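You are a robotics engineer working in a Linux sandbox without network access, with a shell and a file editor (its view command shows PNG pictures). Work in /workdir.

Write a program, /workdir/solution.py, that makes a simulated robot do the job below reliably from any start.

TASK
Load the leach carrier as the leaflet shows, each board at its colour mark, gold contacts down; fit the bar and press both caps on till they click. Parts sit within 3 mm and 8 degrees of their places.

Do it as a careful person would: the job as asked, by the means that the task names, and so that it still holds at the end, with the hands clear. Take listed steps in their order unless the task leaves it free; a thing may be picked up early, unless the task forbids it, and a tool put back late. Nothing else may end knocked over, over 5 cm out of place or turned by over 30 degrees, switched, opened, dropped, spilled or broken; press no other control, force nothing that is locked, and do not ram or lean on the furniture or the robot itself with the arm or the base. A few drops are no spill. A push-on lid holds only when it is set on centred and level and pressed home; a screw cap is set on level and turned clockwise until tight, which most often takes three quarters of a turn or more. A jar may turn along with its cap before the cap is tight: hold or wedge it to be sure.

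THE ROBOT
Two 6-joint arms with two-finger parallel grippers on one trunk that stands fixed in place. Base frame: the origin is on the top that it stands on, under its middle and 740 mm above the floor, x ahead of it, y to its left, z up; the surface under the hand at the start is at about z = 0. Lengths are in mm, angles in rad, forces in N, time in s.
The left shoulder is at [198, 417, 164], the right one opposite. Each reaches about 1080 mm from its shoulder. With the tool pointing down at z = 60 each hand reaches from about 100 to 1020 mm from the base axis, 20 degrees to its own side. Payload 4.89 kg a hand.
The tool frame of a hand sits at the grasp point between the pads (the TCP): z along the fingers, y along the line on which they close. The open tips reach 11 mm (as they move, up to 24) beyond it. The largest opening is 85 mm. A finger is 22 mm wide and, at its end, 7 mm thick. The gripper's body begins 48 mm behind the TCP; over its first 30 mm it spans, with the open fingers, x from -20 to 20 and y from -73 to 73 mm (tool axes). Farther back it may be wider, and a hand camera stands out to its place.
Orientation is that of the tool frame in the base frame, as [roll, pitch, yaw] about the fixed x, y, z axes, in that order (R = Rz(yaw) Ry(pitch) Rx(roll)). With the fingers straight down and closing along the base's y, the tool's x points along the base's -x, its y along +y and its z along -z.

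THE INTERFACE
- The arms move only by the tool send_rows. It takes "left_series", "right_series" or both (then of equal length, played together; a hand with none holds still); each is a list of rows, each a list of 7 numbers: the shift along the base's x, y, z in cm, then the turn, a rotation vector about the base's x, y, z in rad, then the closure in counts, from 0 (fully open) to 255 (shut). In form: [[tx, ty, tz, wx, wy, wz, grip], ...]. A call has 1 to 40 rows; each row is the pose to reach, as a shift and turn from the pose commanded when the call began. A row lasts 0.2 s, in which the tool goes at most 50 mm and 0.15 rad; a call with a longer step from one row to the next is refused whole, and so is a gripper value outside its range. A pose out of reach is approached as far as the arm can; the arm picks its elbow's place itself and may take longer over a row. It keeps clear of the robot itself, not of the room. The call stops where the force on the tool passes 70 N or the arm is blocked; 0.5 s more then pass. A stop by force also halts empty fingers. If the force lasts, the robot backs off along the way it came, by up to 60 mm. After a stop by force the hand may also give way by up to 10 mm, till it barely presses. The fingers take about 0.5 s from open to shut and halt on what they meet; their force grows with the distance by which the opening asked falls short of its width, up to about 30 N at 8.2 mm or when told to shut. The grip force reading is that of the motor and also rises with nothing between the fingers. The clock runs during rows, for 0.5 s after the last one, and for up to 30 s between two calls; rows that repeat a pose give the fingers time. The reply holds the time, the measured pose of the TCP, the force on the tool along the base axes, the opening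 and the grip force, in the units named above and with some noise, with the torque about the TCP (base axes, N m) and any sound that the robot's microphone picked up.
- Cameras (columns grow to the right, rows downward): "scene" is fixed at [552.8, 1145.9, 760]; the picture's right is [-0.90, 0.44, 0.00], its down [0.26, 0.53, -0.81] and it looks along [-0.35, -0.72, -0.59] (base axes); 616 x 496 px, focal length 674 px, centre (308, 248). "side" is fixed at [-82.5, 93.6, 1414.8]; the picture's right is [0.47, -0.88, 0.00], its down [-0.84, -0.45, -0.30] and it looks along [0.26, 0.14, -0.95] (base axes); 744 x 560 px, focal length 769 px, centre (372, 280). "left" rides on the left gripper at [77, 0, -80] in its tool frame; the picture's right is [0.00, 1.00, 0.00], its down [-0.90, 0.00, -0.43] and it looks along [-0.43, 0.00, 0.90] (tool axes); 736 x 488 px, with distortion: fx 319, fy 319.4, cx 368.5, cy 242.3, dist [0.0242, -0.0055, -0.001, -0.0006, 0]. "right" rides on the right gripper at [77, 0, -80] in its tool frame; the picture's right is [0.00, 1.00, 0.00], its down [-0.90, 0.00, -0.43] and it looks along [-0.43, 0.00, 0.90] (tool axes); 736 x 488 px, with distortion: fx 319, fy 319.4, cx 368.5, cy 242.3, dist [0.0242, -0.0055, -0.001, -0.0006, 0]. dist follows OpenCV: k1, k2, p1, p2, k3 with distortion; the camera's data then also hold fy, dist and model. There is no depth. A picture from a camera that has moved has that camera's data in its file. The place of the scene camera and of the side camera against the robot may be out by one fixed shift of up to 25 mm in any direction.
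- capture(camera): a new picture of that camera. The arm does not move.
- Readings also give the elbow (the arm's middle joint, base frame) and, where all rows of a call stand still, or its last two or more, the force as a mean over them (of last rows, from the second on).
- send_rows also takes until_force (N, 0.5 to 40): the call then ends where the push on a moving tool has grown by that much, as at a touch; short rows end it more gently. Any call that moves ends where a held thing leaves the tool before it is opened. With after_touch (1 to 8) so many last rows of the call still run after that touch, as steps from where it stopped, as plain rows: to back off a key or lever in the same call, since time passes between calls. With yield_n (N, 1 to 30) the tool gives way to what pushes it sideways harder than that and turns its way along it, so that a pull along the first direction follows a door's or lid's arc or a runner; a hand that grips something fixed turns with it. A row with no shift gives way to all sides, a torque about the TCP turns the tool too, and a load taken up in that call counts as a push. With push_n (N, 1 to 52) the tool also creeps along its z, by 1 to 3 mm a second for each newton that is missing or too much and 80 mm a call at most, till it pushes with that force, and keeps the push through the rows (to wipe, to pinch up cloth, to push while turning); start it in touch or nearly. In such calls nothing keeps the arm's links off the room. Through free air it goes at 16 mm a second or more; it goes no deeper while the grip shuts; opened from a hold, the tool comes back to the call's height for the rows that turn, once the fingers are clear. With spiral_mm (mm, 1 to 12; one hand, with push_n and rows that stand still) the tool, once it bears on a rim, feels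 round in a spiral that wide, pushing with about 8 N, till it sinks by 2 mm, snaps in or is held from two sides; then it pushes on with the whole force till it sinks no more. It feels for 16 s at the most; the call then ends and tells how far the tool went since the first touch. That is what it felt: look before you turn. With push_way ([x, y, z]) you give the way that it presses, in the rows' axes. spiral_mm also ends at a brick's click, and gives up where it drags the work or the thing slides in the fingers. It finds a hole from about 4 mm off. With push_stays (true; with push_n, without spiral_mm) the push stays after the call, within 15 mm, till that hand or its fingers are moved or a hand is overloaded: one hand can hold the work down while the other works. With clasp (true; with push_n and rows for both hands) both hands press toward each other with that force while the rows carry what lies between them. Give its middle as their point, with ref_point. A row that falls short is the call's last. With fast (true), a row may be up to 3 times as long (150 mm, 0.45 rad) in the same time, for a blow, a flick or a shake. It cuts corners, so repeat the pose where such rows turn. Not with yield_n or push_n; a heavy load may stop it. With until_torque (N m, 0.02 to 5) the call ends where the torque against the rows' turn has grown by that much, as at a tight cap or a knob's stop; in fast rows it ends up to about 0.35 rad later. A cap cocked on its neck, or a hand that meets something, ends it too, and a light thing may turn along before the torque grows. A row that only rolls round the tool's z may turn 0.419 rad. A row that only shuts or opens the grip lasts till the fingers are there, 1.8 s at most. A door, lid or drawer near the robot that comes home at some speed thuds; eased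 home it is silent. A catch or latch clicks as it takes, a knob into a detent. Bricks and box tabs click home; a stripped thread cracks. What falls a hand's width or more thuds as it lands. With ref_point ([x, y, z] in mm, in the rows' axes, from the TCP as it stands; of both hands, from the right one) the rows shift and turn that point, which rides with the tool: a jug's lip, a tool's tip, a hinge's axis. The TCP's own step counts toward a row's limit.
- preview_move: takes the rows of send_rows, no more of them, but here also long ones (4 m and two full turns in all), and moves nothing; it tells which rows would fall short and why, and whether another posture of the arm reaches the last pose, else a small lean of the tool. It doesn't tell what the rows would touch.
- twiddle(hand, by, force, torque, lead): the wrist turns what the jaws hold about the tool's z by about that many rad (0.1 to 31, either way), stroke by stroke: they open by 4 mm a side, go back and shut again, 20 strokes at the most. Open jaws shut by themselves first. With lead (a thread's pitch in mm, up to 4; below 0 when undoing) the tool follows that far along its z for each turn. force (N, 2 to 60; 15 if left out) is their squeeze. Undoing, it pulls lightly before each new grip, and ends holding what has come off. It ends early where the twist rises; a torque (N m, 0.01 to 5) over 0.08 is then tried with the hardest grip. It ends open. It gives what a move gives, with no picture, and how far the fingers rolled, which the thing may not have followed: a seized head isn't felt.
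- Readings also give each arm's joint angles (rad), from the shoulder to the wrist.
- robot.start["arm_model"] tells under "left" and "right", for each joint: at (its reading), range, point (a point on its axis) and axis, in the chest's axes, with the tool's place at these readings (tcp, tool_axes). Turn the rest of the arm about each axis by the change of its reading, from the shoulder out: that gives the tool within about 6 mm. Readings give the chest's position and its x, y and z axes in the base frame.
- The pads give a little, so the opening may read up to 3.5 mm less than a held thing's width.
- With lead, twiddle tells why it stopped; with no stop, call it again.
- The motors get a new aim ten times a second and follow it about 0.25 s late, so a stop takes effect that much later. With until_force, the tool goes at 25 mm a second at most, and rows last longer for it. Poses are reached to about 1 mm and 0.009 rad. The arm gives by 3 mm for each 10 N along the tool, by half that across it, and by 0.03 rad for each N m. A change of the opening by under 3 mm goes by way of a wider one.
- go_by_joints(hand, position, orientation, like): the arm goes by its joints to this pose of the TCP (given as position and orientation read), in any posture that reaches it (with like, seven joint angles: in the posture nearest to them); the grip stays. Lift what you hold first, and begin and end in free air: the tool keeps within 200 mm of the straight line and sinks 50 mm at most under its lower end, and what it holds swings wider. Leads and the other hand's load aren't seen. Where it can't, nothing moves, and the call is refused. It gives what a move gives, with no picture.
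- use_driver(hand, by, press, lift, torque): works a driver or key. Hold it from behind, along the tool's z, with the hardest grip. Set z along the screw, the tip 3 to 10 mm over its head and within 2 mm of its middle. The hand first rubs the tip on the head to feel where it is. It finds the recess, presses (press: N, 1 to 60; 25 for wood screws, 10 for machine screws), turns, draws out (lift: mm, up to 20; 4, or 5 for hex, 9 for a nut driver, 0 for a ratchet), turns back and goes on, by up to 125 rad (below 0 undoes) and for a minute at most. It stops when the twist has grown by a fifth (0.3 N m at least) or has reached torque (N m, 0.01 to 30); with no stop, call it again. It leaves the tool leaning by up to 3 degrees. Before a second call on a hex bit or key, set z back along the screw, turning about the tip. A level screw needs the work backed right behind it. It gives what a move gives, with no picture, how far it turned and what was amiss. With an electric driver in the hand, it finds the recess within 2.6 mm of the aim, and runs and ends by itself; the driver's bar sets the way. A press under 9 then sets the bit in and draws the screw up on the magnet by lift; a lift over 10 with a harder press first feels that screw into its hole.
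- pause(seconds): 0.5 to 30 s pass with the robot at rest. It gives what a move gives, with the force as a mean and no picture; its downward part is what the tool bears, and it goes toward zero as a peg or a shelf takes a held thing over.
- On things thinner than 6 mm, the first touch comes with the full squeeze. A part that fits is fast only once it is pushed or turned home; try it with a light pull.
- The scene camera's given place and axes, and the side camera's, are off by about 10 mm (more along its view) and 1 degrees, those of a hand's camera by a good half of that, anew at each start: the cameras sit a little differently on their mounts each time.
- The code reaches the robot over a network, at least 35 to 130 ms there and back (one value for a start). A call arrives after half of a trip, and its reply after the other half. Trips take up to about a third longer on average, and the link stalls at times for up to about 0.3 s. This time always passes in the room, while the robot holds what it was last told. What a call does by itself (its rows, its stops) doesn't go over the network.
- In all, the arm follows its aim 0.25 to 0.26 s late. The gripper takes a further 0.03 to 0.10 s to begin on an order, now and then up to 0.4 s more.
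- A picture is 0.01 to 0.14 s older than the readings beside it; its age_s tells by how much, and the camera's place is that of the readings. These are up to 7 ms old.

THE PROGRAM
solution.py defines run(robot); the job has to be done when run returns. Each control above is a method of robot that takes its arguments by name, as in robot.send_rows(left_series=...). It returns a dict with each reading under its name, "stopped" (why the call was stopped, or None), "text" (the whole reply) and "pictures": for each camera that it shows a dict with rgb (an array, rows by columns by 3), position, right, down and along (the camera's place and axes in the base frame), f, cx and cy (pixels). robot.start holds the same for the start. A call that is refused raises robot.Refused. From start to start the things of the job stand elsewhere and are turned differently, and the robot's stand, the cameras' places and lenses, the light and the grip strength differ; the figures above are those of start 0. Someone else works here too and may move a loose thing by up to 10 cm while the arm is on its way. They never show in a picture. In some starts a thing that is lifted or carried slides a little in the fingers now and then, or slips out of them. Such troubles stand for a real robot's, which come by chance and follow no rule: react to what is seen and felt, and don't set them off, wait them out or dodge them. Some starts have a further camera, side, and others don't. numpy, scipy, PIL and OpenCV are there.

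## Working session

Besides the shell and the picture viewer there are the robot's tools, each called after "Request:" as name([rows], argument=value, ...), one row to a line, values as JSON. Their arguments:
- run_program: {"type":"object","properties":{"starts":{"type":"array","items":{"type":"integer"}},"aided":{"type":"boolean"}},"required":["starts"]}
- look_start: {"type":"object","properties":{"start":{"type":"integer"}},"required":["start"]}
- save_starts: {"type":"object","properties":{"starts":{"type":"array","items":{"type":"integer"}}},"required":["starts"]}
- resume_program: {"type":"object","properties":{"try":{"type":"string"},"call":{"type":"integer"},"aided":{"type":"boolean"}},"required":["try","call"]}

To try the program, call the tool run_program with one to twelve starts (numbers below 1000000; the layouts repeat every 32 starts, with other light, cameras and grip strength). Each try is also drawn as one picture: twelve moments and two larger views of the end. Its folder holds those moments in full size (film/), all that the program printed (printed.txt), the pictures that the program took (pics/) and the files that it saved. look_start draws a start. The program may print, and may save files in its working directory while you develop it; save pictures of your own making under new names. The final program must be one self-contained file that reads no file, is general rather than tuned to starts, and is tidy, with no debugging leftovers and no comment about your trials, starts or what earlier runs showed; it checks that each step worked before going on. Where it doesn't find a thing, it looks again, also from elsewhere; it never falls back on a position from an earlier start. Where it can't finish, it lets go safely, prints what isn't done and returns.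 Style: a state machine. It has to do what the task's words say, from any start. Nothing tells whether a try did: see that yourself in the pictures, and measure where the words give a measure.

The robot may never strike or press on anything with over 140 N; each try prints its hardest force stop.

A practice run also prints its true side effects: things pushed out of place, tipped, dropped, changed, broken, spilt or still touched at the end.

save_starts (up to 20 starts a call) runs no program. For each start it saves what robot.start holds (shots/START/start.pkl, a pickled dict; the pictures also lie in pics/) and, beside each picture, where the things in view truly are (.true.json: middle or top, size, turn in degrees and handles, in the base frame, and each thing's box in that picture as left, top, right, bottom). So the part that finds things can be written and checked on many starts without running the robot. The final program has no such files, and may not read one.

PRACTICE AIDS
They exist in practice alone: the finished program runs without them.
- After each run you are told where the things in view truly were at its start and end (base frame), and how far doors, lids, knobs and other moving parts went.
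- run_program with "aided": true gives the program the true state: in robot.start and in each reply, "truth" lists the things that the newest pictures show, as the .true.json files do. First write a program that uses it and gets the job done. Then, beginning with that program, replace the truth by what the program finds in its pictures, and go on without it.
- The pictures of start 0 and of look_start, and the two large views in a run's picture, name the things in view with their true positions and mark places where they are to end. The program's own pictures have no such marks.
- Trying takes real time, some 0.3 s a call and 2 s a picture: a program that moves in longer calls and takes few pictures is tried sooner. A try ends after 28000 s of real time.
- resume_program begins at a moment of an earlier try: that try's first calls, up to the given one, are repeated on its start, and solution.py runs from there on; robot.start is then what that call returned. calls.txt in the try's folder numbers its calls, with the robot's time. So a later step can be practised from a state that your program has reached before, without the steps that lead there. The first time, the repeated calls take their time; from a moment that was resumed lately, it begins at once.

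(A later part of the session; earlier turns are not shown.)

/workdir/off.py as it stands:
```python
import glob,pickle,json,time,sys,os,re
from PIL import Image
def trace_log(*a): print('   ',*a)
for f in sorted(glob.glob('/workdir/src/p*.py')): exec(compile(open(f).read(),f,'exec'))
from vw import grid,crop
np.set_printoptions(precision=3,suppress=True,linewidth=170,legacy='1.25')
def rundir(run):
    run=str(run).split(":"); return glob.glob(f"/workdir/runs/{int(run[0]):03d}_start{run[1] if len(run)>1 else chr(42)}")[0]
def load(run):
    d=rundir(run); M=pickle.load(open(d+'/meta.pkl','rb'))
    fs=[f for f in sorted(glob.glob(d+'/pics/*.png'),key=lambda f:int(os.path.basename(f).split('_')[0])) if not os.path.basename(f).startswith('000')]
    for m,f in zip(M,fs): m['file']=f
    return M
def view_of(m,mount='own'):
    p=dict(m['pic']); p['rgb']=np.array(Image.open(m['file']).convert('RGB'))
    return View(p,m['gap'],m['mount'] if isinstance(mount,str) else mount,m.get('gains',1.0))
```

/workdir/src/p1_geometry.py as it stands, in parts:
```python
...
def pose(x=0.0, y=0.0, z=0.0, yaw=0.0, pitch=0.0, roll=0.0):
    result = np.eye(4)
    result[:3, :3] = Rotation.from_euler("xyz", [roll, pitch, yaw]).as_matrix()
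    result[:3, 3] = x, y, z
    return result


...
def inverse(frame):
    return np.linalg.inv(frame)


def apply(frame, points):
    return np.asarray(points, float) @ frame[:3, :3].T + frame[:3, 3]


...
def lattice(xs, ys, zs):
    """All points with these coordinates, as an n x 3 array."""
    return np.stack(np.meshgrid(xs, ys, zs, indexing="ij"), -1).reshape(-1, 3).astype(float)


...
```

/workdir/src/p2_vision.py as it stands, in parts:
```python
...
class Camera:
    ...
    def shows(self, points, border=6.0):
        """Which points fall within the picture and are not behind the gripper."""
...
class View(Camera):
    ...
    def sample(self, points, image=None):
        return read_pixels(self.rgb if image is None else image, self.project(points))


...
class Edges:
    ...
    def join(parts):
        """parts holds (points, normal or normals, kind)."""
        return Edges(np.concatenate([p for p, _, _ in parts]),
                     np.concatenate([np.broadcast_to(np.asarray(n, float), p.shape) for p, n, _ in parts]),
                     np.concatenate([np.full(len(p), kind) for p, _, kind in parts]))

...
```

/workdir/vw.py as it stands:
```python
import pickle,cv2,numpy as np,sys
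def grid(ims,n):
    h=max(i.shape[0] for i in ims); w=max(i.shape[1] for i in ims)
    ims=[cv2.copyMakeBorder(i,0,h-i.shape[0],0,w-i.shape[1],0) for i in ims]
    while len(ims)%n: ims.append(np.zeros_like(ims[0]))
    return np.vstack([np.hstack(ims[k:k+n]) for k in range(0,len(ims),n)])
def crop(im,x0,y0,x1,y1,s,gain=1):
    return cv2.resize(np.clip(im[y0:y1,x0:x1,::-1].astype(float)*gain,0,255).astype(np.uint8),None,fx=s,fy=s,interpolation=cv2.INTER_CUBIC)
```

Request:
run_program(starts=[1,2,3,5], aided=true)

```text
start 1: the program ran to its end; ended at 2593 s after 2662 calls; force stops 0; side effects: none; picture: runs/018_start1/film.png
truly, at the start (base frame, mm): leach carrier middle [328.0, 133.0, 29.0], turned -89.0 degrees; green desktop board middle [331.0, 401.0, 23.0], turned 1.0 degrees; green desktop board middle [333.0, 313.0, 23.0], turned 1.0 degrees; green desktop board middle [283.0, -88.0, 23.0], turned -11.0 degrees; yellow divider middle [332.0, 335.0, 23.0], turned 1.0 degrees; blue laptop board middle [295.0, 378.0, 23.0], turned 1.0 degrees; blue laptop board middle [367.0, 380.0, 23.0], turned 1.0 degrees; blue laptop board middle [252.0, -60.0, 23.0], turned -11.0 degrees; blue laptop board middle [323.0, -73.0, 23.0], turned -11.0 degrees; blue laptop board middle [236.0, -147.0, 23.0], turned -11.0 degrees; blue laptop board middle [306.0, -160.0, 23.0], turned -11.0 degrees; yellow divider middle [279.0, -110.0, 23.0], turned -11.0 degrees; red desktop board middle [330.0, 423.0, 23.0], turned 1.0 degrees; red desktop board middle [332.0, 357.0, 23.0], turned 1.0 degrees; red desktop board middle [275.0, -132.0, 23.0], turned -11.0 degrees; grey clamp bar middle [460.0, 123.0, 24.0], turned -84.0 degrees
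truly, at the end (base frame, mm): leach carrier middle [326.0, 134.0, 29.0], turned -89.0 degrees; green desktop board middle [325.0, 214.0, 23.0], turned 1.0 degrees; green desktop board middle [324.0, 194.0, 23.0], turned 1.0 degrees; green desktop board middle [325.0, 234.0, 23.0], turned 1.0 degrees; yellow divider middle [327.0, 94.0, 23.0], turned -179.0 degrees; blue laptop board middle [362.0, 136.0, 23.0], turned 1.0 degrees; blue laptop board middle [362.0, 155.0, 23.0], turned 1.0 degrees; blue laptop board middle [363.0, 114.0, 23.0], turned 1.0 degrees; blue laptop board middle [290.0, 154.0, 23.0], turned 1.0 degrees; blue laptop board middle [290.0, 112.0, 23.0], turned 1.0 degrees; blue laptop board middle [289.0, 135.0, 23.0], turned 1.0 degrees; yellow divider middle [326.0, 174.0, 23.0], turned 1.0 degrees; red desktop board middle [328.0, 74.0, 23.0], turned 1.0 degrees; red desktop board middle [327.0, 54.0, 23.0], turned 1.0 degrees; red desktop board middle [376.0, 127.0, 28.0], turned 1.0 degrees; grey clamp bar middle [326.0, 135.0, 63.0], turned -89.0 degrees
calls 2662 pics 776 real 3164

start 2: the program ran to its end; ended at 1848 s after 1474 calls; force stops 0; side effects: none; picture: runs/018_start2/film.png
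truly, at the start (base frame, mm): leach carrier middle [317.0, 129.0, 29.0], turned -90.0 degrees; green desktop board middle [314.0, 415.0, 23.0], turned 3.0 degrees; green desktop board middle [319.0, 327.0, 23.0], turned 3.0 degrees; green desktop board middle [421.0, -94.0, 23.0], turned 14.0 degrees; yellow divider middle [318.0, 349.0, 23.0], turned 3.0 degrees; blue laptop board middle [280.0, 391.0, 23.0], turned 3.0 degrees; blue laptop board middle [352.0, 395.0, 23.0], turned 3.0 degrees; blue laptop board middle [380.0, -81.0, 23.0], turned 14.0 degrees; blue laptop board middle [450.0, -64.0, 23.0], turned 14.0 degrees; blue laptop board middle [401.0, -166.0, 23.0], turned 14.0 degrees; blue laptop board middle [471.0, -149.0, 23.0], turned 14.0 degrees; yellow divider middle [426.0, -115.0, 23.0], turned 14.0 degrees; red desktop board middle [313.0, 437.0, 23.0], turned 3.0 degrees; red desktop board middle [317.0, 371.0, 23.0], turned 3.0 degrees; red desktop board middle [431.0, -136.0, 23.0], turned 14.0 degrees; grey clamp bar middle [469.0, 143.0, 24.0], turned -77.0 degrees
truly, at the end (base frame, mm): leach carrier middle [317.0, 129.0, 29.0], turned -90.0 degrees; green desktop board middle [316.0, 209.0, 23.0], turned 0.0 degrees; green desktop board middle [317.0, 191.0, 23.0], turned -180.0 degrees; green desktop board middle [316.0, 229.0, 23.0], turned 0.0 degrees; yellow divider middle [317.0, 90.0, 23.0], turned -180.0 degrees; blue laptop board middle [281.0, 149.0, 23.0], turned 1.0 degrees; blue laptop board middle [353.0, 149.0, 23.0], turned 0.0 degrees; blue laptop board middle [353.0, 129.0, 23.0], turned 0.0 degrees; blue laptop board middle [353.0, 109.0, 23.0], turned 0.0 degrees; blue laptop board middle [282.0, 110.0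, 23.0], turned -180.0 degrees; blue laptop board middle [282.0, 129.0, 23.0], turned 180.0 degrees; yellow divider middle [317.0, 170.0, 23.0], turned 0.0 degrees; red desktop board middle [318.0, 69.0, 23.0], turned 0.0 degrees; red desktop board middle [318.0, 51.0, 23.0], turned 0.0 degrees; red desktop board middle [323.0, 39.0, 27.0], turned 0.0 degrees; grey clamp bar middle [311.0, 127.0, 62.0], turned -135.0 degrees
Traceback (most recent call last):
  File "solution.py", line 1549, in run
    try: _run(_Proxy(robot))
         ~~~~^^^^^^^^^^^^^^^
  File "solution.py", line 1558, in _run
    try: state = getattr(job, state.name.lower())()
                 ~~~~~~~~~~~~~~~~~~~~~~~~~~~~~~~~^^
  File "solution.py", line 1379, in pick_bar
    raise Trouble("the bar is nowhere to be seen")
<run_path>.Trouble: the bar is nowhere to be seen

calls 1474 pics 391 real 2119

start 3: the program ran to its end; ended at 814 s after 589 calls; force stops 0; side effects: none; picture: runs/018_start3/film.png
truly, at the start (base frame, mm): leach carrier middle [320.0, 120.0, 29.0], turned -80.0 degrees; green desktop board middle [301.0, 421.0, 23.0], turned 0.0 degrees; green desktop board middle [301.0, 333.0, 23.0], turned 0.0 degrees; green desktop board middle [334.0, -86.0, 23.0], turned 2.0 degrees; yellow divider middle [301.0, 355.0, 23.0], turned 0.0 degrees; blue laptop board middle [265.0, 399.0, 23.0], turned 0.0 degrees; blue laptop board middle [337.0, 399.0, 23.0], turned 0.0 degrees; blue laptop board middle [297.0, -65.0, 23.0], turned 2.0 degrees; blue laptop board middle [369.0, -63.0, 23.0], turned 2.0 degrees; blue laptop board middle [299.0, -153.0, 23.0], turned 2.0 degrees; blue laptop board middle [371.0, -151.0, 23.0], turned 2.0 degrees;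 yellow divider middle [334.0, -108.0, 23.0], turned 2.0 degrees; red desktop board middle [301.0, 443.0, 23.0], turned 0.0 degrees; red desktop board middle [301.0, 377.0, 23.0], turned 0.0 degrees; red desktop board middle [335.0, -130.0, 23.0], turned 2.0 degrees; grey clamp bar middle [496.0, 86.0, 24.0], turned -92.0 degrees
truly, at the end (base frame, mm): leach carrier middle [320.0, 120.0, 29.0], turned -80.0 degrees; green desktop board middle [306.0, 199.0, 23.0], turned 10.0 degrees; green desktop board middle [310.0, 178.0, 23.0], turned 10.0 degrees; green desktop board middle [303.0, 218.0, 23.0], turned 10.0 degrees; yellow divider middle [327.0, 80.0, 23.0], turned -169.0 degrees; blue laptop board middle [281.0, 133.0, 23.0], turned 10.0 degrees; blue laptop board middle [352.0, 147.0, 23.0], turned 10.0 degrees; blue laptop board middle [356.0, 126.0, 23.0], turned 10.0 degrees; blue laptop board middle [359.0, 105.0, 23.0], turned 10.0 degrees; blue laptop board middle [289.0, 93.0, 23.0], turned -170.0 degrees; blue laptop board middle [285.0, 113.0, 23.0], turned -169.0 degrees; yellow divider middle [313.0, 159.0, 23.0], turned 10.0 degrees; red desktop board middle [330.0, 60.0, 23.0], turned 10.0 degrees; red desktop board middle [335.0, 41.0, 23.0], turned 10.0 degrees; red desktop board middle [339.0, 22.0, 23.0], turned 10.0 degrees; grey clamp bar middle [496.0, 86.0, 24.0], turned -92.0 degrees
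Traceback (most recent call last):
  File "solution.py", line 1549, in run
    try: _run(_Proxy(robot))
         ~~~~^^^^^^^^^^^^^^^
  File "solution.py", line 1558, in _run
    try: state = getattr(job, state.name.lower())()
                 ~~~~~~~~~~~~~~~~~~~~~~~~~~~~~~~~^^
  File "solution.py", line 1391, in pick_bar
    raise Trouble("the bar is not where it was")
<run_path>.Trouble: the bar is not where it was

calls 589 pics 96 real 790

start 5: the program ran to its end; ended at 1080 s after 752 calls; force stops 0; side effects: none; picture: runs/018_start5/film.png
truly, at the start (base frame, mm): leach carrier middle [193.0, 133.0, 29.0], turned -176.0 degrees; green desktop board middle [389.0, 363.0, 23.0], turned -25.0 degrees; green desktop board middle [352.0, 284.0, 23.0], turned -25.0 degrees; green desktop board middle [355.0, -33.0, 23.0], turned -5.0 degrees; yellow divider middle [361.0, 304.0, 23.0], turned -25.0 degrees; blue laptop board middle [347.0, 359.0, 23.0], turned -25.0 degrees; blue laptop board middle [412.0, 328.0, 23.0], turned -25.0 degrees; blue laptop board middle [321.0, -8.0, 23.0], turned -5.0 degrees; blue laptop board middle [393.0, -14.0, 23.0], turned -5.0 degrees; blue laptop board middle [314.0, -96.0, 23.0], turned -5.0 degrees; blue laptop board middle [386.0, -102.0, 23.0], turned -5.0 degrees; yellow divider middle [353.0, -55.0, 23.0], turned -5.0 degrees; red desktop board middle [398.0, 383.0, 23.0], turned -25.0 degrees; red desktop board middle [370.0, 323.0, 23.0], turned -25.0 degrees; red desktop board middle [352.0, -77.0, 23.0], turned -5.0 degrees; grey clamp bar middle [492.0, 59.0, 24.0], turned 82.0 degrees
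truly, at the end (base frame, mm): leach carrier middle [195.0, 133.0, 29.0], turned -176.0 degrees; green desktop board middle [255.0, 136.0, 23.0], turned -86.0 degrees; green desktop board middle [225.0, 136.0, 26.0], turned -86.0 degrees; green desktop board middle [193.0, 112.0, 18.0], turned -85.0 degrees; yellow divider middle [236.0, 136.0, 23.0], turned 94.0 degrees; blue laptop board middle [176.0, 95.0, 23.0], turned -86.0 degrees; blue laptop board middle [196.0, 128.0, 20.0], turned -90.0 degrees; blue laptop board middle [173.0, 168.0, 23.0], turned -86.0 degrees; blue laptop board middle [225.0, 100.0, 27.0], turned -85.0 degrees; blue laptop board middle [220.0, 171.0, 27.0], turned -85.0 degrees; blue laptop board middle [193.0, 175.0, 21.0], turned -82.0 degrees; yellow divider middle [155.0, 129.0, 23.0], turned -86.0 degrees; red desktop board middle [115.0, 128.0, 23.0], turned -86.0 degrees; red desktop board middle [195.0, 124.0, 39.0], turned -36.0 degrees; red desktop board middle [352.0, -74.0, 23.0], turned -5.0 degrees; grey clamp bar middle [492.0, 59.0, 24.0], turned 82.0 degrees
, line 1313, in insert_board
    if not self.sight_carrier(view):
           ~~~~~~~~~~~~~~~~~~^^^^^^
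  File "solution.py", line 1293, in sight_carrier
    self.relocate(self.carrier)
    ~~~~~~~~~~~~~^^^^^^^^^^^^^^
  File "solution.py", line 1167, in relocate
    for view in self.views_over(tray.centre, 290 if tray.is_carrier else 230):
                ~~~~~~~~~~~~~~~^^^^^^^^^^^^^^^^^^^^^^^^^^^^^^^^^^^^^^^^^^^^^^
  File "solution.py", line 1149, in views
    if hand.try_travel(poses[k]):
       ~~~~~~~~~~~~~~~^^^^^^^^^^
  File "solution.py", line 1009, in try_travel
    self.move(*stops[1:], unwind=True)
    ~~~~~~~~~^^^^^^^^^^^^^^^^^^^^^^^^^
  File "solution.py", line 996, in move
    self._send(path[:count])
    ~~~~~~~~~~^^^^^^^^^^^^^^
  File "solution.py", line 987, in _send
    raise Dropped("a part slipped out of the fingers")
<run_path>.Dropped: a part slipped out of the fingers

calls 752 pics 125 real 1070
```

```bash
cd /workdir; for s in 1 2 3 5; do python3 summ.py 18:$s | cut -c1-260 | sed -E 's/held [0-9]+ //g' | awk '!/H -?0\.[0-9]+ $/ || /H.*H/ || /t [1-9]/ || /sh.*sh/' | head -24; done
```

```text
== /workdir/runs/018_start1

 132.9 l yellow -> -40.0 0.0 [-1.  1. 28.] t 1 sh -1.59 1 [-0.01 0.24 0.21] H -0.2 
 268.9 l blue -> -20.0 35.9 [-0.  1. 29.] t 0 sh None [-1. -0. 28.] t 0 sh -0.49 7 [-0.36 0.06 0.3 ] H -0.02 
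 398.7 l blue -> 0.0 -35.9 
 407.1 l blue -> 0.0 -35.9 [ 0. -0. 28.] t 1 sh -0.59 3 [-0.17 -0.01 -0. ] H -0.3 
 530.8 l red -> 100.0 0.0 [-35.  -0.  27.] t 0 [-35.   0.  27.] t 0 [-35.  -0.  27.] t 0 [-35.   0.  27.] t 0 [-35.   0.  27.] t 0 [-36.   1.  27.] t 0 [-35.   0.  28.] t 1 [-35.   0.  28.] t 0 he
  !!  2376.2 TROUBLE INSERT_BOARD Dropped('a part slipped out of the fingers') [328.  97. 163.]

  !!  2379.6 TROUBLE truth [('blue ', [364.0, 135.0, 23.0], 1.0, 6), ('blue ', [364.0, 115.0, 23.0], 1.0, 6), ('blue ', [291.0, 114.0, 23.0], 1.0, 6), ('blue ', [291.0, 134.0, 23.0], 1.0, 6), ('red d', [377.0, 133.0, 32.0], 3.0, 11)]

  2391.8 bar [459.85 123.87] 96.15 256.5 (53, 1.0) -0.01
  !!  2399.2 TROUBLE PICK_BAR Trouble('the fingers missed the bar') [460. 124.  53.]

  MOVED 749 grey clamp bar [460. 123.  24.] [491.0, 53.0, 24.0] -86.0

  !!  2404.1 TROUBLE truth [('blue ', [364.0, 135.0, 23.0], 1.0, 6), ('blue ', [364.0, 115.0, 23.0], 1.0, 6), ('blue ', [291.0, 114.0, 23.0], 1.0, 6), ('blue ', [291.0, 134.0, 23.0], 1.0, 6), ('red d', [377.0, 132.0, 32.0], 3.0, 12)]

  2416.5 bar [490.39  53.6 ] 93.86 256.0 (51, 1.0) -0.03
  !!  2425.7 TROUBLE PICK_BAR Trouble('the fingers missed the bar') [491.  52.  55.]

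  !!  2430.3 TROUBLE truth [('blue ', [364.0, 135.0, 23.0], 1.0, 6), ('blue ', [364.0, 115.0, 23.0], 1.0, 6), ('blue ', [291.0, 114.0, 23.0], 1.0, 6), ('blue ', [291.0, 134.0, 23.0], 1.0, 6), ('red d', [377.0, 132.0, 32.0], 3.0, 12)]

  2442.9 bar [489.65  53.52] 93.81 256.0 (53, 1.0) -0.03
== /workdir/runs/018_start2

 174.1 l green -> -80.0 0.0 [12.  1. 28.] t 0 [12.  0. 28.] t 0 [12.  0. 28.] t 0 [12. -0. 28.] t 0 [13.  1. 28.] t 0 [13.  0. 28.] t 0 [12.  0. 29.] t 0 [12.  0. 27.] t 1 [12.  1. 28.] t 
 604.4 r red -> 100.0 0.0 [-33.  -1.  27.] t 0 [-33.  -0.  27.] t 0 [-33.  -0.  27.] t 0 [-34.  -0.  27.] t 0 [-33.   0.  27.] t 0 [-33.   0.  28.] t 0 [-33.   0.  31.] t 4 [-33.   0.  30.] t 3 he
  !!  1624.3 TROUBLE INSERT_BOARD Dropped('a part slipped out of the fingers') [289.   9. 113.]

  !!  1629.0 TROUBLE truth [('yello', [317.0, 91.0, 23.0], -180.0, 6), ('red d', [318.0, 51.0, 23.0], 0.0, 6), ('red d', [323.0, 39.0, 27.0], 0.0, 135)]

  1644.1 bar [469.22 143.22] 102.77 256.0 (58, 0.90625) 0.14
  !!  1651.8 TROUBLE PICK_BAR Trouble('the fingers missed the bar') [469. 144.  52.]

  !!  1656.4 TROUBLE truth [('yello', [317.0, 91.0, 23.0], -180.0, 6), ('red d', [318.0, 51.0, 23.0], 0.0, 6), ('red d', [323.0, 39.0, 27.0], 0.0, 135)]

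  1669.3 bar [469.85 143.35] 102.59 255.5 (64, 1.0) 0.11
  !!  1677.1 TROUBLE PICK_BAR Trouble('the fingers missed the bar') [470. 143.  54.]

  MOVED 355 grey clamp bar [470. 143.  24.] [490.0, 229.0, 24.0] -77.0

  !!  1681.8 TROUBLE truth [('yello', [317.0, 91.0, 23.0], -180.0, 6), ('red d', [318.0, 51.0, 23.0], 0.0, 6), ('red d', [323.0, 39.0, 27.0], 0.0, 135)]

  1695.3 bar [489.59 229.29] 102.87 256.0 (64, 1.0) 0.12
  !!  1702.8 TROUBLE PICK_BAR Trouble('the fingers missed the bar') [491. 230.  55.]

  !!  1707.3 TROUBLE truth [('yello', [317.0, 91.0, 23.0], -180.0, 6), ('red d', [318.0, 51.0, 23.0], 0.0, 6), ('red d', [323.0, 39.0, 27.0], 0.0, 135)]
== /workdir/runs/018_start3

 97.8 l yellow -> 40.0 0.0 [13. -1. 31.] t 2 sh 0.399 1 [-0.01 -0.51 -0.05] H -0.14 
 196.6 l green -> -60.0 0.0 [-4. -0. 27.] t 0 sh -2.29 2 [ 0.1 -0.03 0. ] H 3.8  H 2.2  H -0.22 
 245.1 l green -> -100.0 0.0 [-33.   0.  29.] t 0 [-33.   1.  29.] t 0 [-33.   0.  30.] t 2 [-33.   0.  31.] t 2 [-33.   0.  30.] t 2 [-33.   0.  31.] t 2 [-33.   0.  34.] t 5 [-32.   1.  35.] t 8
 416.5 r blue -> 0.0 35.9 [-0. -0. 28.] t 0 sh -1.79 2 [-0.29 -0.13 0.1 ] H 4.3  H 1.9  H 0.0 
 598.7 r red -> 100.0 0.0 [-31.  -1.  27.] t 0 [-31.  -0.  27.] t 0 [-31.  -0.  30.] t 4 [-31.  -0.  30.] t 4 [-31.  -0.  31.] t 4 [-31.   0.  30.] t 4 [-31.  -1.  31.] t 4 [-31.  -1.  30.] t 4 he
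  !!   712.8 TROUBLE PICK_BAR Trouble('the bar is not where it was') [495.  47. 123.]

  !!   716.8 TROUBLE truth [('green', [306.0, 199.0, 23.0], 10.0, 6), ('blue ', [352.0, 147.0, 23.0], 10.0, 6), ('blue ', [359.0, 105.0, 23.0], 10.0, 6)]

  !!   729.0 TROUBLE PICK_BAR Trouble('the bar is not where it was') [494.  45. 123.]

  !!   733.0 TROUBLE truth [('green', [306.0, 199.0, 23.0], 10.0, 6), ('blue ', [352.0, 147.0, 23.0], 10.0, 6), ('blue ', [359.0, 105.0, 23.0], 10.0, 6)]

  !!   746.1 TROUBLE PICK_BAR Trouble('the bar is not where it was') [495.  47. 124.]

  !!   750.1 TROUBLE truth [('green', [306.0, 199.0, 23.0], 10.0, 6), ('blue ', [352.0, 147.0, 23.0], 10.0, 6), ('blue ', [359.0, 105.0, 23.0], 10.0, 6)]

  !!   763.8 TROUBLE PICK_BAR Trouble('the bar is not where it was') [494.  45. 123.]

  !!   767.8 TROUBLE truth [('green', [306.0, 199.0, 23.0], 10.0, 6), ('blue ', [352.0, 147.0, 23.0], 10.0, 6), ('blue ', [359.0, 105.0, 23.0], 10.0, 6)]

  !!   780.4 TROUBLE PICK_BAR Trouble('the bar is not where it was') [495.  46. 124.]
== /workdir/runs/018_start5

 134.3 l yellow -> 40.0 0.0 [ 0. -1. 27.] t 1 sh -0.79 1 [-0.23 -0.06 0.1 ] H -0.22 
 165.4 l green -> -60.0 0.0 [-1.  0. 30.] t 1 sh -1.59 1 [0.06 0.27 0.3 ] H -0.12 
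 196.3 l green -> -80.0 0.0 [-2.  0. 28.] t 0 [-2.  0. 27.] t 0 sh -1.49 
  !!   237.0 TROUBLE CHECK_BOARD Trouble('a board is not in its slot') [205. 133.  58.]

  !!   242.1 TROUBLE truth [('green', [222.0, 135.0, 26.0], -86.0, 49), ('yello', [234.0, 136.0, 23.0], 94.0, 6)]

 242.1 l green -> -100.0 0.0 [-36.   0.  29.] t 1 sh 16.00 
  !!   269.9 TROUBLE CHECK_BOARD Trouble('a board is not in its slot') [224. 165.  59.]

  !!   275.2 TROUBLE truth [('green', [224.0, 135.0, 26.0], -86.0, 49), ('green', [192.0, 110.0, 18.0], -86.0, 90), ('yello', [236.0, 136.0, 23.0], 94.0, 6), ('yello', [156.0, 130.0, 23.0], -86.0, 4)]

 275.2 l blue -> 20.0 35.9 [-5.  0. 28.] t 1 [-4.  0. 27.] t 0 sh None [-4.  0. 28.] t 0 sh None [-4. -0. 28.] t 0 sh -4.19 1 [-0.11 -0.15 0.19] H -0.13 
 320.8 l blue -> 0.0 35.9 [-2.  0. 29.] t 0 sh None [-2.  0. 30.] t 0 sh -0.69 6 [0.38 0.39 0.3 ] H 3.88  H 4.08  H 10.8  H 10.9  H 10.7  H 10.5  H 10.98  H 10.88  H 10.76  H 10.85  H 10.67  H 10.47  H 10.66  H 10.85  H 10.86  H 10.88  H 10.68 
  !!   559.6 TROUBLE RESEAT_BOARD Trouble('a board is not in its slot') [201.  75.  58.]

  !!   564.5 TROUBLE truth [('green', [224.0, 135.0, 26.0], -86.0, 49), ('green', [192.0, 110.0, 18.0], -86.0, 90), ('yello', [236.0, 136.0, 23.0], 94.0, 6), ('blue ', [195.0, 129.0, 34.0], -86.0, 0)]

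 564.5 l blue -> -20.0 35.9 [-2.  0. 28.] t 0 sh -0.89 
  !!   595.0 TROUBLE CHECK_BOARD Trouble('a board is not in its slot') [213.  98.  58.]

  !!   599.8 TROUBLE truth [('green', [224.0, 136.0, 26.0], -86.0, 49), ('green', [192.0, 111.0, 18.0], -86.0, 90), ('yello', [236.0, 136.0, 23.0], 94.0, 6), ('blue ', [176.0, 95.0, 23.0], -86.0, 6), ('blue ', [195.0, 129.0, 20.0], -86.0, 90), ('blue ', [225.0
```

```bash
cd /workdir && f(){ awk -v a=$2 -v b=$3 '$1>a && $1<b' runs/018_start$1/log.txt | grep -vE "preview| mv |profile|settled|top e" | cut -c1-150; }; echo S1; f 1 540 575; echo S2; f 2 180 205; echo S5; f 5 203 238;  f 5 250 262; echo BAR; awk '$1>2391 && $1<2400' runs/018_start1/log.txt | cut -c1-170; f 3 700 713
```

```text
S1
  541.7 == INSERT_BOARD after call 390
  543.9 #393 PIC 48 left ['insert_board', '_run']
  543.9 fit [327.31 133.06] -89.26 [('rail', 53, 0.98), ('end', 0, 0.0), ('slot', 64, 0.8)]
  546.2 #396 PIC 49 left ['views', 'relocate']
  546.2 spot 0.69 [328.8 134.5] -90.0
  546.2 fit [327.28 133.13] -89.2 [('rail', 105, 1.0), ('end', 54, 1.0), ('slot', 160, 0.9)]
  546.2 == INSERT_BOARD after call 396
  549.0 #399 PIC 50 left ['insert_board', '_run']
  549.0 fit [327.23 133.18] -89.22 [('rail', 51, 0.96), ('end', 0, 0.0), ('slot', 60, 0.85)]
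  551.4 #402 PIC 51 left ['views', 'relocate']
  551.4 spot 0.61 [325.8 134.6] -90.0
  551.4 fit [327.26 133.27] -89.23 [('rail', 105, 1.0), ('end', 54, 1.0), ('slot', 158, 0.89)]
  551.4 == INSERT_BOARD after call 402
  554.0 #405 PIC 52 left ['insert_board', '_run']
  554.0 fit [327.35 133.13] -89.21 [('rail', 53, 0.98), ('end', 0, 0.0), ('slot', 68, 0.81)]
  556.4 #408 PIC 53 left ['views', 'relocate']
  556.4 spot 0.6 [325.8 131.7] -88.5
  556.4 fit [327.4 133.1] -89.2 [('rail', 104, 1.0), ('end', 54, 1.0), ('slot', 156, 0.88)]
  556.4 == INSERT_BOARD after call 408
  559.2 #411 PIC 54 left ['insert_board', '_run']
  559.2 fit [327.32 133.27] -89.22 [('rail', 51, 0.94), ('end', 0, 0.0), ('slot', 61, 0.78)]
  561.6 #414 PIC 55 left ['views', 'relocate']
  561.6 spot 0.68 [328.9 131.6] -90.0
  561.6 fit [327.14 132.87] -89.23 [('rail', 105, 1.0), ('end', 54, 1.0), ('slot', 156, 0.88)]
  561.6 == INSERT_BOARD after call 414
  564.3 #417 PIC 56 left ['insert_board', '_run']
  564.3 fit [327.45 133.11] -89.23 [('rail', 50, 0.94), ('end', 0, 0.0), ('slot', 65, 0.83)]
  566.7 #420 PIC 57 left ['views', 'relocate']
  566.7 spot 0.7 [328.6 134.4] -90.0
  566.7 fit [327.49 133.28] -89.2 [('rail', 105, 1.0), ('end', 53, 0.98), ('slot', 165, 0.9)]
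  566.7 == INSERT_BOARD after call 420
  569.6 #423 PIC 58 left ['insert_board', '_run']
  569.6 fit [327.39 133.19] -89.21 [('rail', 53, 1.0), ('end', 0, 0.0), ('slot', 65, 0.83)]
  572.1 #426 PIC 59 left ['views', 'relocate']
  572.1 spot 0.68 [329.  131.8] -90.0
  572.1 fit [327.38 133.25] -89.25 [('rail', 106, 1.0), ('end', 54, 1.0), ('slot', 158, 0.87)]
  572.1 == INSERT_BOARD after call 426
S2
  185.5 == INSERT_BOARD after call 112
  187.9 #115 PIC 19 left ['insert_board', '_run']
  187.9 fit [316.94 128.97] -89.84 [('rail', 92, 0.99), ('end', 1, 0.05), ('slot', 231, 0.9)]
  190.1 #118 PIC 20 left ['views', 'relocate']
  190.1 spot 1.39 [318.1 127.6] -90.0
  190.1 fit [316.85 129.04] -89.8 [('rail', 111, 1.0), ('end', 54, 1.0), ('slot', 226, 0.78)]
  190.1 == INSERT_BOARD after call 118
  192.8 #121 PIC 21 left ['insert_board', '_run']
  192.8 fit [317.17 129.15] -89.78 [('rail', 94, 0.99), ('end', 3, 0.14), ('slot', 227, 0.9)]
  195.0 #124 PIC 22 left ['views', 'relocate']
  195.0 spot 1.4 [318.4 127.5] -90.0
  195.0 fit [316.66 129.03] -89.79 [('rail', 111, 1.0), ('end', 54, 1.0), ('slot', 235, 0.82)]
  195.0 == INSERT_BOARD after call 124
  197.7 #127 PIC 23 left ['insert_board', '_run']
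  197.7 fit [317.14 129.24] -89.87 [('rail', 92, 0.99), ('end', 7, 0.33), ('slot', 233, 0.92)]
  199.9 #130 PIC 24 left ['views', 'relocate']
  199.9 spot 1.39 [318.2 127.5] -90.0
  199.9 fit [316.72 129.11] -89.8 [('rail', 111, 1.0), ('end', 49, 0.91), ('slot', 229, 0.8)]
  199.9 == INSERT_BOARD after call 130
  202.6 #133 PIC 25 left ['insert_board', '_run']
  202.6 fit [316.87 129.31] -89.81 [('rail', 93, 1.0), ('end', 3, 0.14), ('slot', 222, 0.86)]
  204.8 #136 PIC 26 left ['views', 'relocate']
  204.8 spot 1.4 [318.2 127.6] -90.0
  204.8 fit [316.72 129.05] -89.86 [('rail', 111, 1.0), ('end', 48, 0.89), ('slot', 236, 0.82)]
  204.8 == INSERT_BOARD after call 136
S5
  208.2 == INSERT_BOARD after call 128
  211.4 #131 PIC 21 left ['insert_board', '_run']
  211.4 fit [192.7  132.16] -175.75 [('rail', 95, 1.0), ('end', 8, 0.31), ('slot', 233, 0.89)]
  216.1 #134 PIC 22 left ['views', 'relocate']
  216.1 spot 0.8 [140.5 136.2] -9.0
  216.1 fit [132.8  127.82] -175.74 [('rail', 105, 0.81), ('end', 0, 0.0), ('slot', 145, 0.51)]
  216.1 == INSERT_BOARD after call 134
  221.2 #137 PIC 23 left ['insert_board', '_run']
  221.2 fit [128.88 127.59] -175.67 [('rail', 77, 0.82), ('end', 19, 0.79), ('slot', 30, 0.12)]
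  221.2 end shift -1.4999999999996732
  231.5 == CHECK_BOARD after call 143
  237.0 TROUBLE CHECK_BOARD Trouble('a board is not in its slot') [205. 133.  58.]
  254.8 == INSERT_BOARD after call 160
  258.4 #163 PIC 26 left ['insert_board', '_run']
  258.4 fit [128.92 127.79] -175.73 [('rail', 55, 0.79), ('end', 14, 0.88), ('slot', 23, 0.11)]
  258.4 end shift 16.00000000000057
BAR
 2391.8 #2497  mv r 3 [463.5, 83.0, 125.0] F [0.4, -0.1, 0.6] [-0.02, 0.0, 0.02] gap 60.0   
 2391.8 #2498 PIC 748 right ['pick_bar', '_run']
 2391.8 hole match 0.84 [473.3  -3.7   8. ]
 2391.8 hole match 0.83 [445.8 251.3   8. ]
 2391.8 bar [459.85 123.87] 96.15 256.5 (53, 1.0) -0.01
 2393.3 #2499  mv r 3 [463.5, 83.0, 125.0] F [0.0, -0.1, 0.2] [-0.02, -0.02, -0.05] gap 27.8   
 2394.9 #2500  mv r 5 [459.6, 123.9, 77.0] F [0.2, 0.1, 0.2] [0.04, 0.02, -0.02] gap 27.8   
 2394.9 settled 1 [ 0.01  0.28 -0.9 ] [-1.6 -2.   0.6]
 2397.8 #2501  mv r 12 [459.9, 123.6, 53.1] F [-0.8, -1.1, -0.2] [0.01, -0.02, -0.01] gap 27.8 {'until_force': 6.0}  
 2399.2 #2502  mv r 3 [459.9, 123.5, 52.9] F [-0.3, 0.5, 0.3] [-0.01, 0.01, -0.03] gap 0.0   
 2399.2 TROUBLE PICK_BAR Trouble('the fingers missed the bar') [460. 124.  53.]
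  704.8 #493 PIC 76 left ['views', 'overviews']
  704.8 holes [496.  85.] 88 0.41 0.31 0.29
  712.8 #499 PIC 77 right ['pick_bar', '_run']
  712.8 hole match 0.88 [492.  -41.7   8. ]
  712.8 hole match 0.82 [500.  213.7   8. ]
  712.8 TROUBLE PICK_BAR Trouble('the bar is not where it was') [495.  47. 123.]
```

```bash
cd /workdir && grep -B2 "missed the bar" runs/018_start[12]/log.txt | cut -c14-190; python3 - <<'E'
exec(open('off.py').read())
ims=[]
for r,k in (('18:1',48),('18:2',19),('18:5',21),('18:5',22),('18:5',23),('18:3',77)):
    M=load(r); ims.append(cv2.putText(cv2.resize(cv2.imread(M[k]['file']),None,fx=.6,fy=.6,interpolation=cv2.INTER_AREA),f'{r} {k}',(5,20),0,.7,(0,255,0),2))
cv2.imwrite('v/a.png',grid(ims,3))
E
```

```text
t1/log.txt- 2397.8 #2501  mv r 12 [459.9, 123.6, 53.1] F [-0.8, -1.1, -0.2] [0.01, -0.02, -0.01] gap 27.8 {'until_force': 6.0}  
t1/log.txt- 2399.2 #2502  mv r 3 [459.9, 123.5, 52.9] F [-0.3, 0.5, 0.3] [-0.01, 0.01, -0.03] gap 0.0   
t1/log.txt: 2399.2 TROUBLE PICK_BAR Trouble('the fingers missed the bar') [460. 124.  53.]

t1/log.txt- 2424.3 #2521  mv r 13 [491.0, 52.4, 54.4] F [-0.5, 0.0, 0.0] [0.01, -0.03, 0.02] gap 28.0 {'until_force': 6.0}  
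t1/log.txt- 2425.7 #2522  mv r 3 [491.0, 52.4, 54.6] F [-1.1, 0.0, 1.3] [-0.07, 0.05, -0.03] gap 14.2   
t1/log.txt: 2425.7 TROUBLE PICK_BAR Trouble('the fingers missed the bar') [491.  52.  55.]

t2/log.txt- 1650.4 #1310  mv r 13 [469.5, 144.2, 52.1] F [-0.1, 0.5, -0.9] [0.02, -0.03, 0.03] gap 28.4 {'until_force': 6.0}  
t2/log.txt- 1651.8 #1311  mv r 3 [469.4, 144.2, 52.2] F [0.9, -0.2, 0.0] [-0.01, 0.03, 0.03] gap 14.1   
t2/log.txt: 1651.8 TROUBLE PICK_BAR Trouble('the fingers missed the bar') [469. 144.  52.]

t2/log.txt- 1675.7 #1329  mv r 13 [469.9, 142.7, 53.5] F [-0.5, 0.1, 0.1] [-0.03, 0.02, 0.02] gap 28.5 {'until_force': 6.0}  
t2/log.txt- 1677.1 #1330  mv r 3 [469.8, 142.6, 53.5] F [-0.2, -0.6, -0.2] [0.01, 0.0, 0.02] gap 0.0   
t2/log.txt: 1677.1 TROUBLE PICK_BAR Trouble('the fingers missed the bar') [470. 143.  54.]

t2/log.txt- 1701.4 #1348  mv r 12 [491.0, 229.7, 55.0] F [0.3, -0.1, -0.3] [0.01, 0.01, -0.01] gap 28.4 {'until_force': 6.0}  
t2/log.txt- 1702.8 #1349  mv r 3 [490.9, 229.7, 54.8] F [-0.9, 0.4, 0.7] [0.01, 0.05, -0.01] gap 14.2   
t2/log.txt: 1702.8 TROUBLE PICK_BAR Trouble('the fingers missed the bar') [491. 230.  55.]
```

View /workdir/v/a.png

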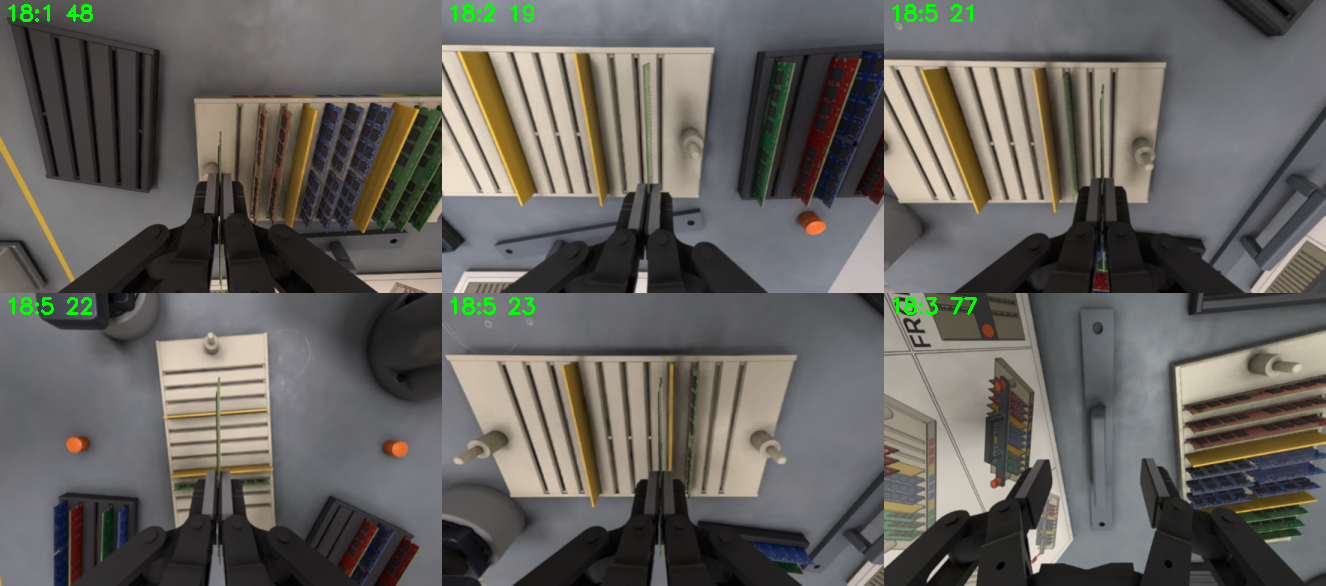

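```bash
cd /workdir && cat > t6.py <<'E'
exec(open('off.py').read())
def trace_log(*a): pass
ims=[]
for r,ks in (('18:1',[48,49,15,20]),('18:2',[19,20,15]),('18:5',[21,19])):
  M=load(r)
  log=open(rundir(r)+'/log.txt').read().splitlines()
  for k in ks:
    i=[j for j,l in enumerate(log) if f'PIC {k} ' in l][0]
    l=[l for l in log[i+1:i+3] if ' fit ' in l]
    if not l: continue
    w=re.findall(r'-?[\d.]+',l[0]); f=pose(float(w[1]),float(w[2]),0,np.radians(float(w[3])))
    v=view_of(M[k]); eye=apply(inverse(f),v.eye)
    for s in (-1,1):
        xs=np.arange(134,150,.5); P=apply(f,lattice(s*xs,np.r_[-60:-25:5,25:60:5],[17.])).reshape(len(xs),-1,3)
        ok=v.shows(P).all(0)
        if ok.any(): print(r,k,'eye %4d %4d'%(s*eye[0]-141,eye[2]-17),' '.join('%3d'%g for g in v.sample(P,v.grey)[:,ok].mean(1)[4:-4]))
print(' '*22,' '.join('%3d'%x if x%1==0 else '   ' for x in xs[4:-4]))
E
python3 t6.py; grep -B3 -A1 "Dropped" runs/018_start5/log.txt | head -12 | cut -c1-200;  grep -B1 "TROUBLE INSERT" runs/018_start[12]/log.txt | cut -c1-250
```

```text
18:1 48 eye  -24  174 162 162 162 161 161 161 161 160 157 155 152 143 112  77  65  66  68  68  69  70  71  71  72  72
18:1 49 eye -138  276 190 190 190 190 191 192 192 191 185 170 147 123 102  90  87  86  87  88  88  89  89  90  90  90
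18:1 49 eye -143  276 220 220 220 220 220 220 220 219 213 200 179 151 127 113 109 110 112 113 114 115 116 116 117 117
18:1 15 eye -174  174 175 175 175 175 175 174 174 174 174 164 132  96  81  80  80  80  79  78  79  78  78  77  75  74
18:1 15 eye -107  174 220 220 220 220 220 220 220 219 213 205 184 145 122 119 121 122 122 122 123 123 124 125 126 126
18:2 19 eye  -35  169 173 174 174 175 175 175 175 175 168 155 139 123 100  75  64  65  67  70  73  77  80  84  86  88
18:2 20 eye -131  271 195 195 195 195 195 195 193 188 178 162 142 121 104  95  92  92  93  94  96  97  98  98  98  98
18:2 20 eye -150  271 224 224 224 224 224 223 223 220 214 202 182 158 135 121 114 113 114 115 116 117 118 119 120 120
18:2 15 eye -185  170 179 180 180 179 179 180 180 177 166 143 116  97  91  91  91  92  92  93  93  94  94  94  94  94
18:2 15 eye  -96  170 209 209 209 210 209 209 208 203 195 180 155 130 119 117 118 119 119 120 121 121 122 123 123 124
18:5 21 eye  -48  170 156 157 159 159 159 160 160 159 156 151 143 129 107  86  75  73  73  74  76  78  81  83  85  87
18:5 19 eye  -69  171 174 175 175 175 175 175 174 172 167 161 151 133 111  96  93  95  98  99 101 102 103 105 106 107
18:5 19 eye -212  171 204 204 204 203 203 204 204 201 192 171 143 117 104 102 103 103 104 104 105 106 106 106 107 106
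                       136     137     138     139     140     141     142     143     144     145     146     147    
 1077.5 spot 0.67 [ 84.9 134.7] -121.5
 1077.5 fit [ 86.38 129.11] -121.46 [('rail', 12, 0.12), ('end', 2, 0.05), ('slot', 20, 0.09)]
 1080.2 #752  mv l 10 [206.1, 122.1, 188.3] F [0.7, 0.1, -0.2] [-0.02, 0.01, 0.01] gap 0.1  stopped in row 9 (left hand): the held thing left the tool; the commanded pose is now the measured one 
 1080.2 TROUBLE INSERT_BOARD Dropped('a part slipped out of the fingers') [206. 122. 188.]
 1080.2 Traceback (most recent call last):
--
    self._send(path[:count])
    ~~~~~~~~~~^^^^^^^^^^^^^^
  File "solution.py", line 987, in _send
    raise Dropped("a part slipped out of the fingers")
<run_path>.Dropped: a part slipped out of the fingers

runs/018_start1/log.txt- 2376.2 #2486  mv l 8 [327.8, 96.7, 163.4] F [0.0, -0.3, 0.6] [0.0, 0.02, 0.02] gap 0.2  stopped in row 3 (left hand): the held thing left the tool; the commanded pose is now the measured one 
runs/018_start1/log.txt: 2376.2 TROUBLE INSERT_BOARD Dropped('a part slipped out of the fingers') [328.  97. 163.]
--
runs/018_start2/log.txt- 1624.3 #1291  mv r 13 [289.2, 9.3, 113.2] F [-0.4, -0.1, 0.0] [0.03, -0.01, 0.0] gap 0.1  stopped in row 11 (right hand): the held thing left the tool; the commanded pose is now the measured one 
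runs/018_start2/log.txt: 1624.3 TROUBLE INSERT_BOARD Dropped('a part slipped out of the fingers') [289.   9. 113.]
```

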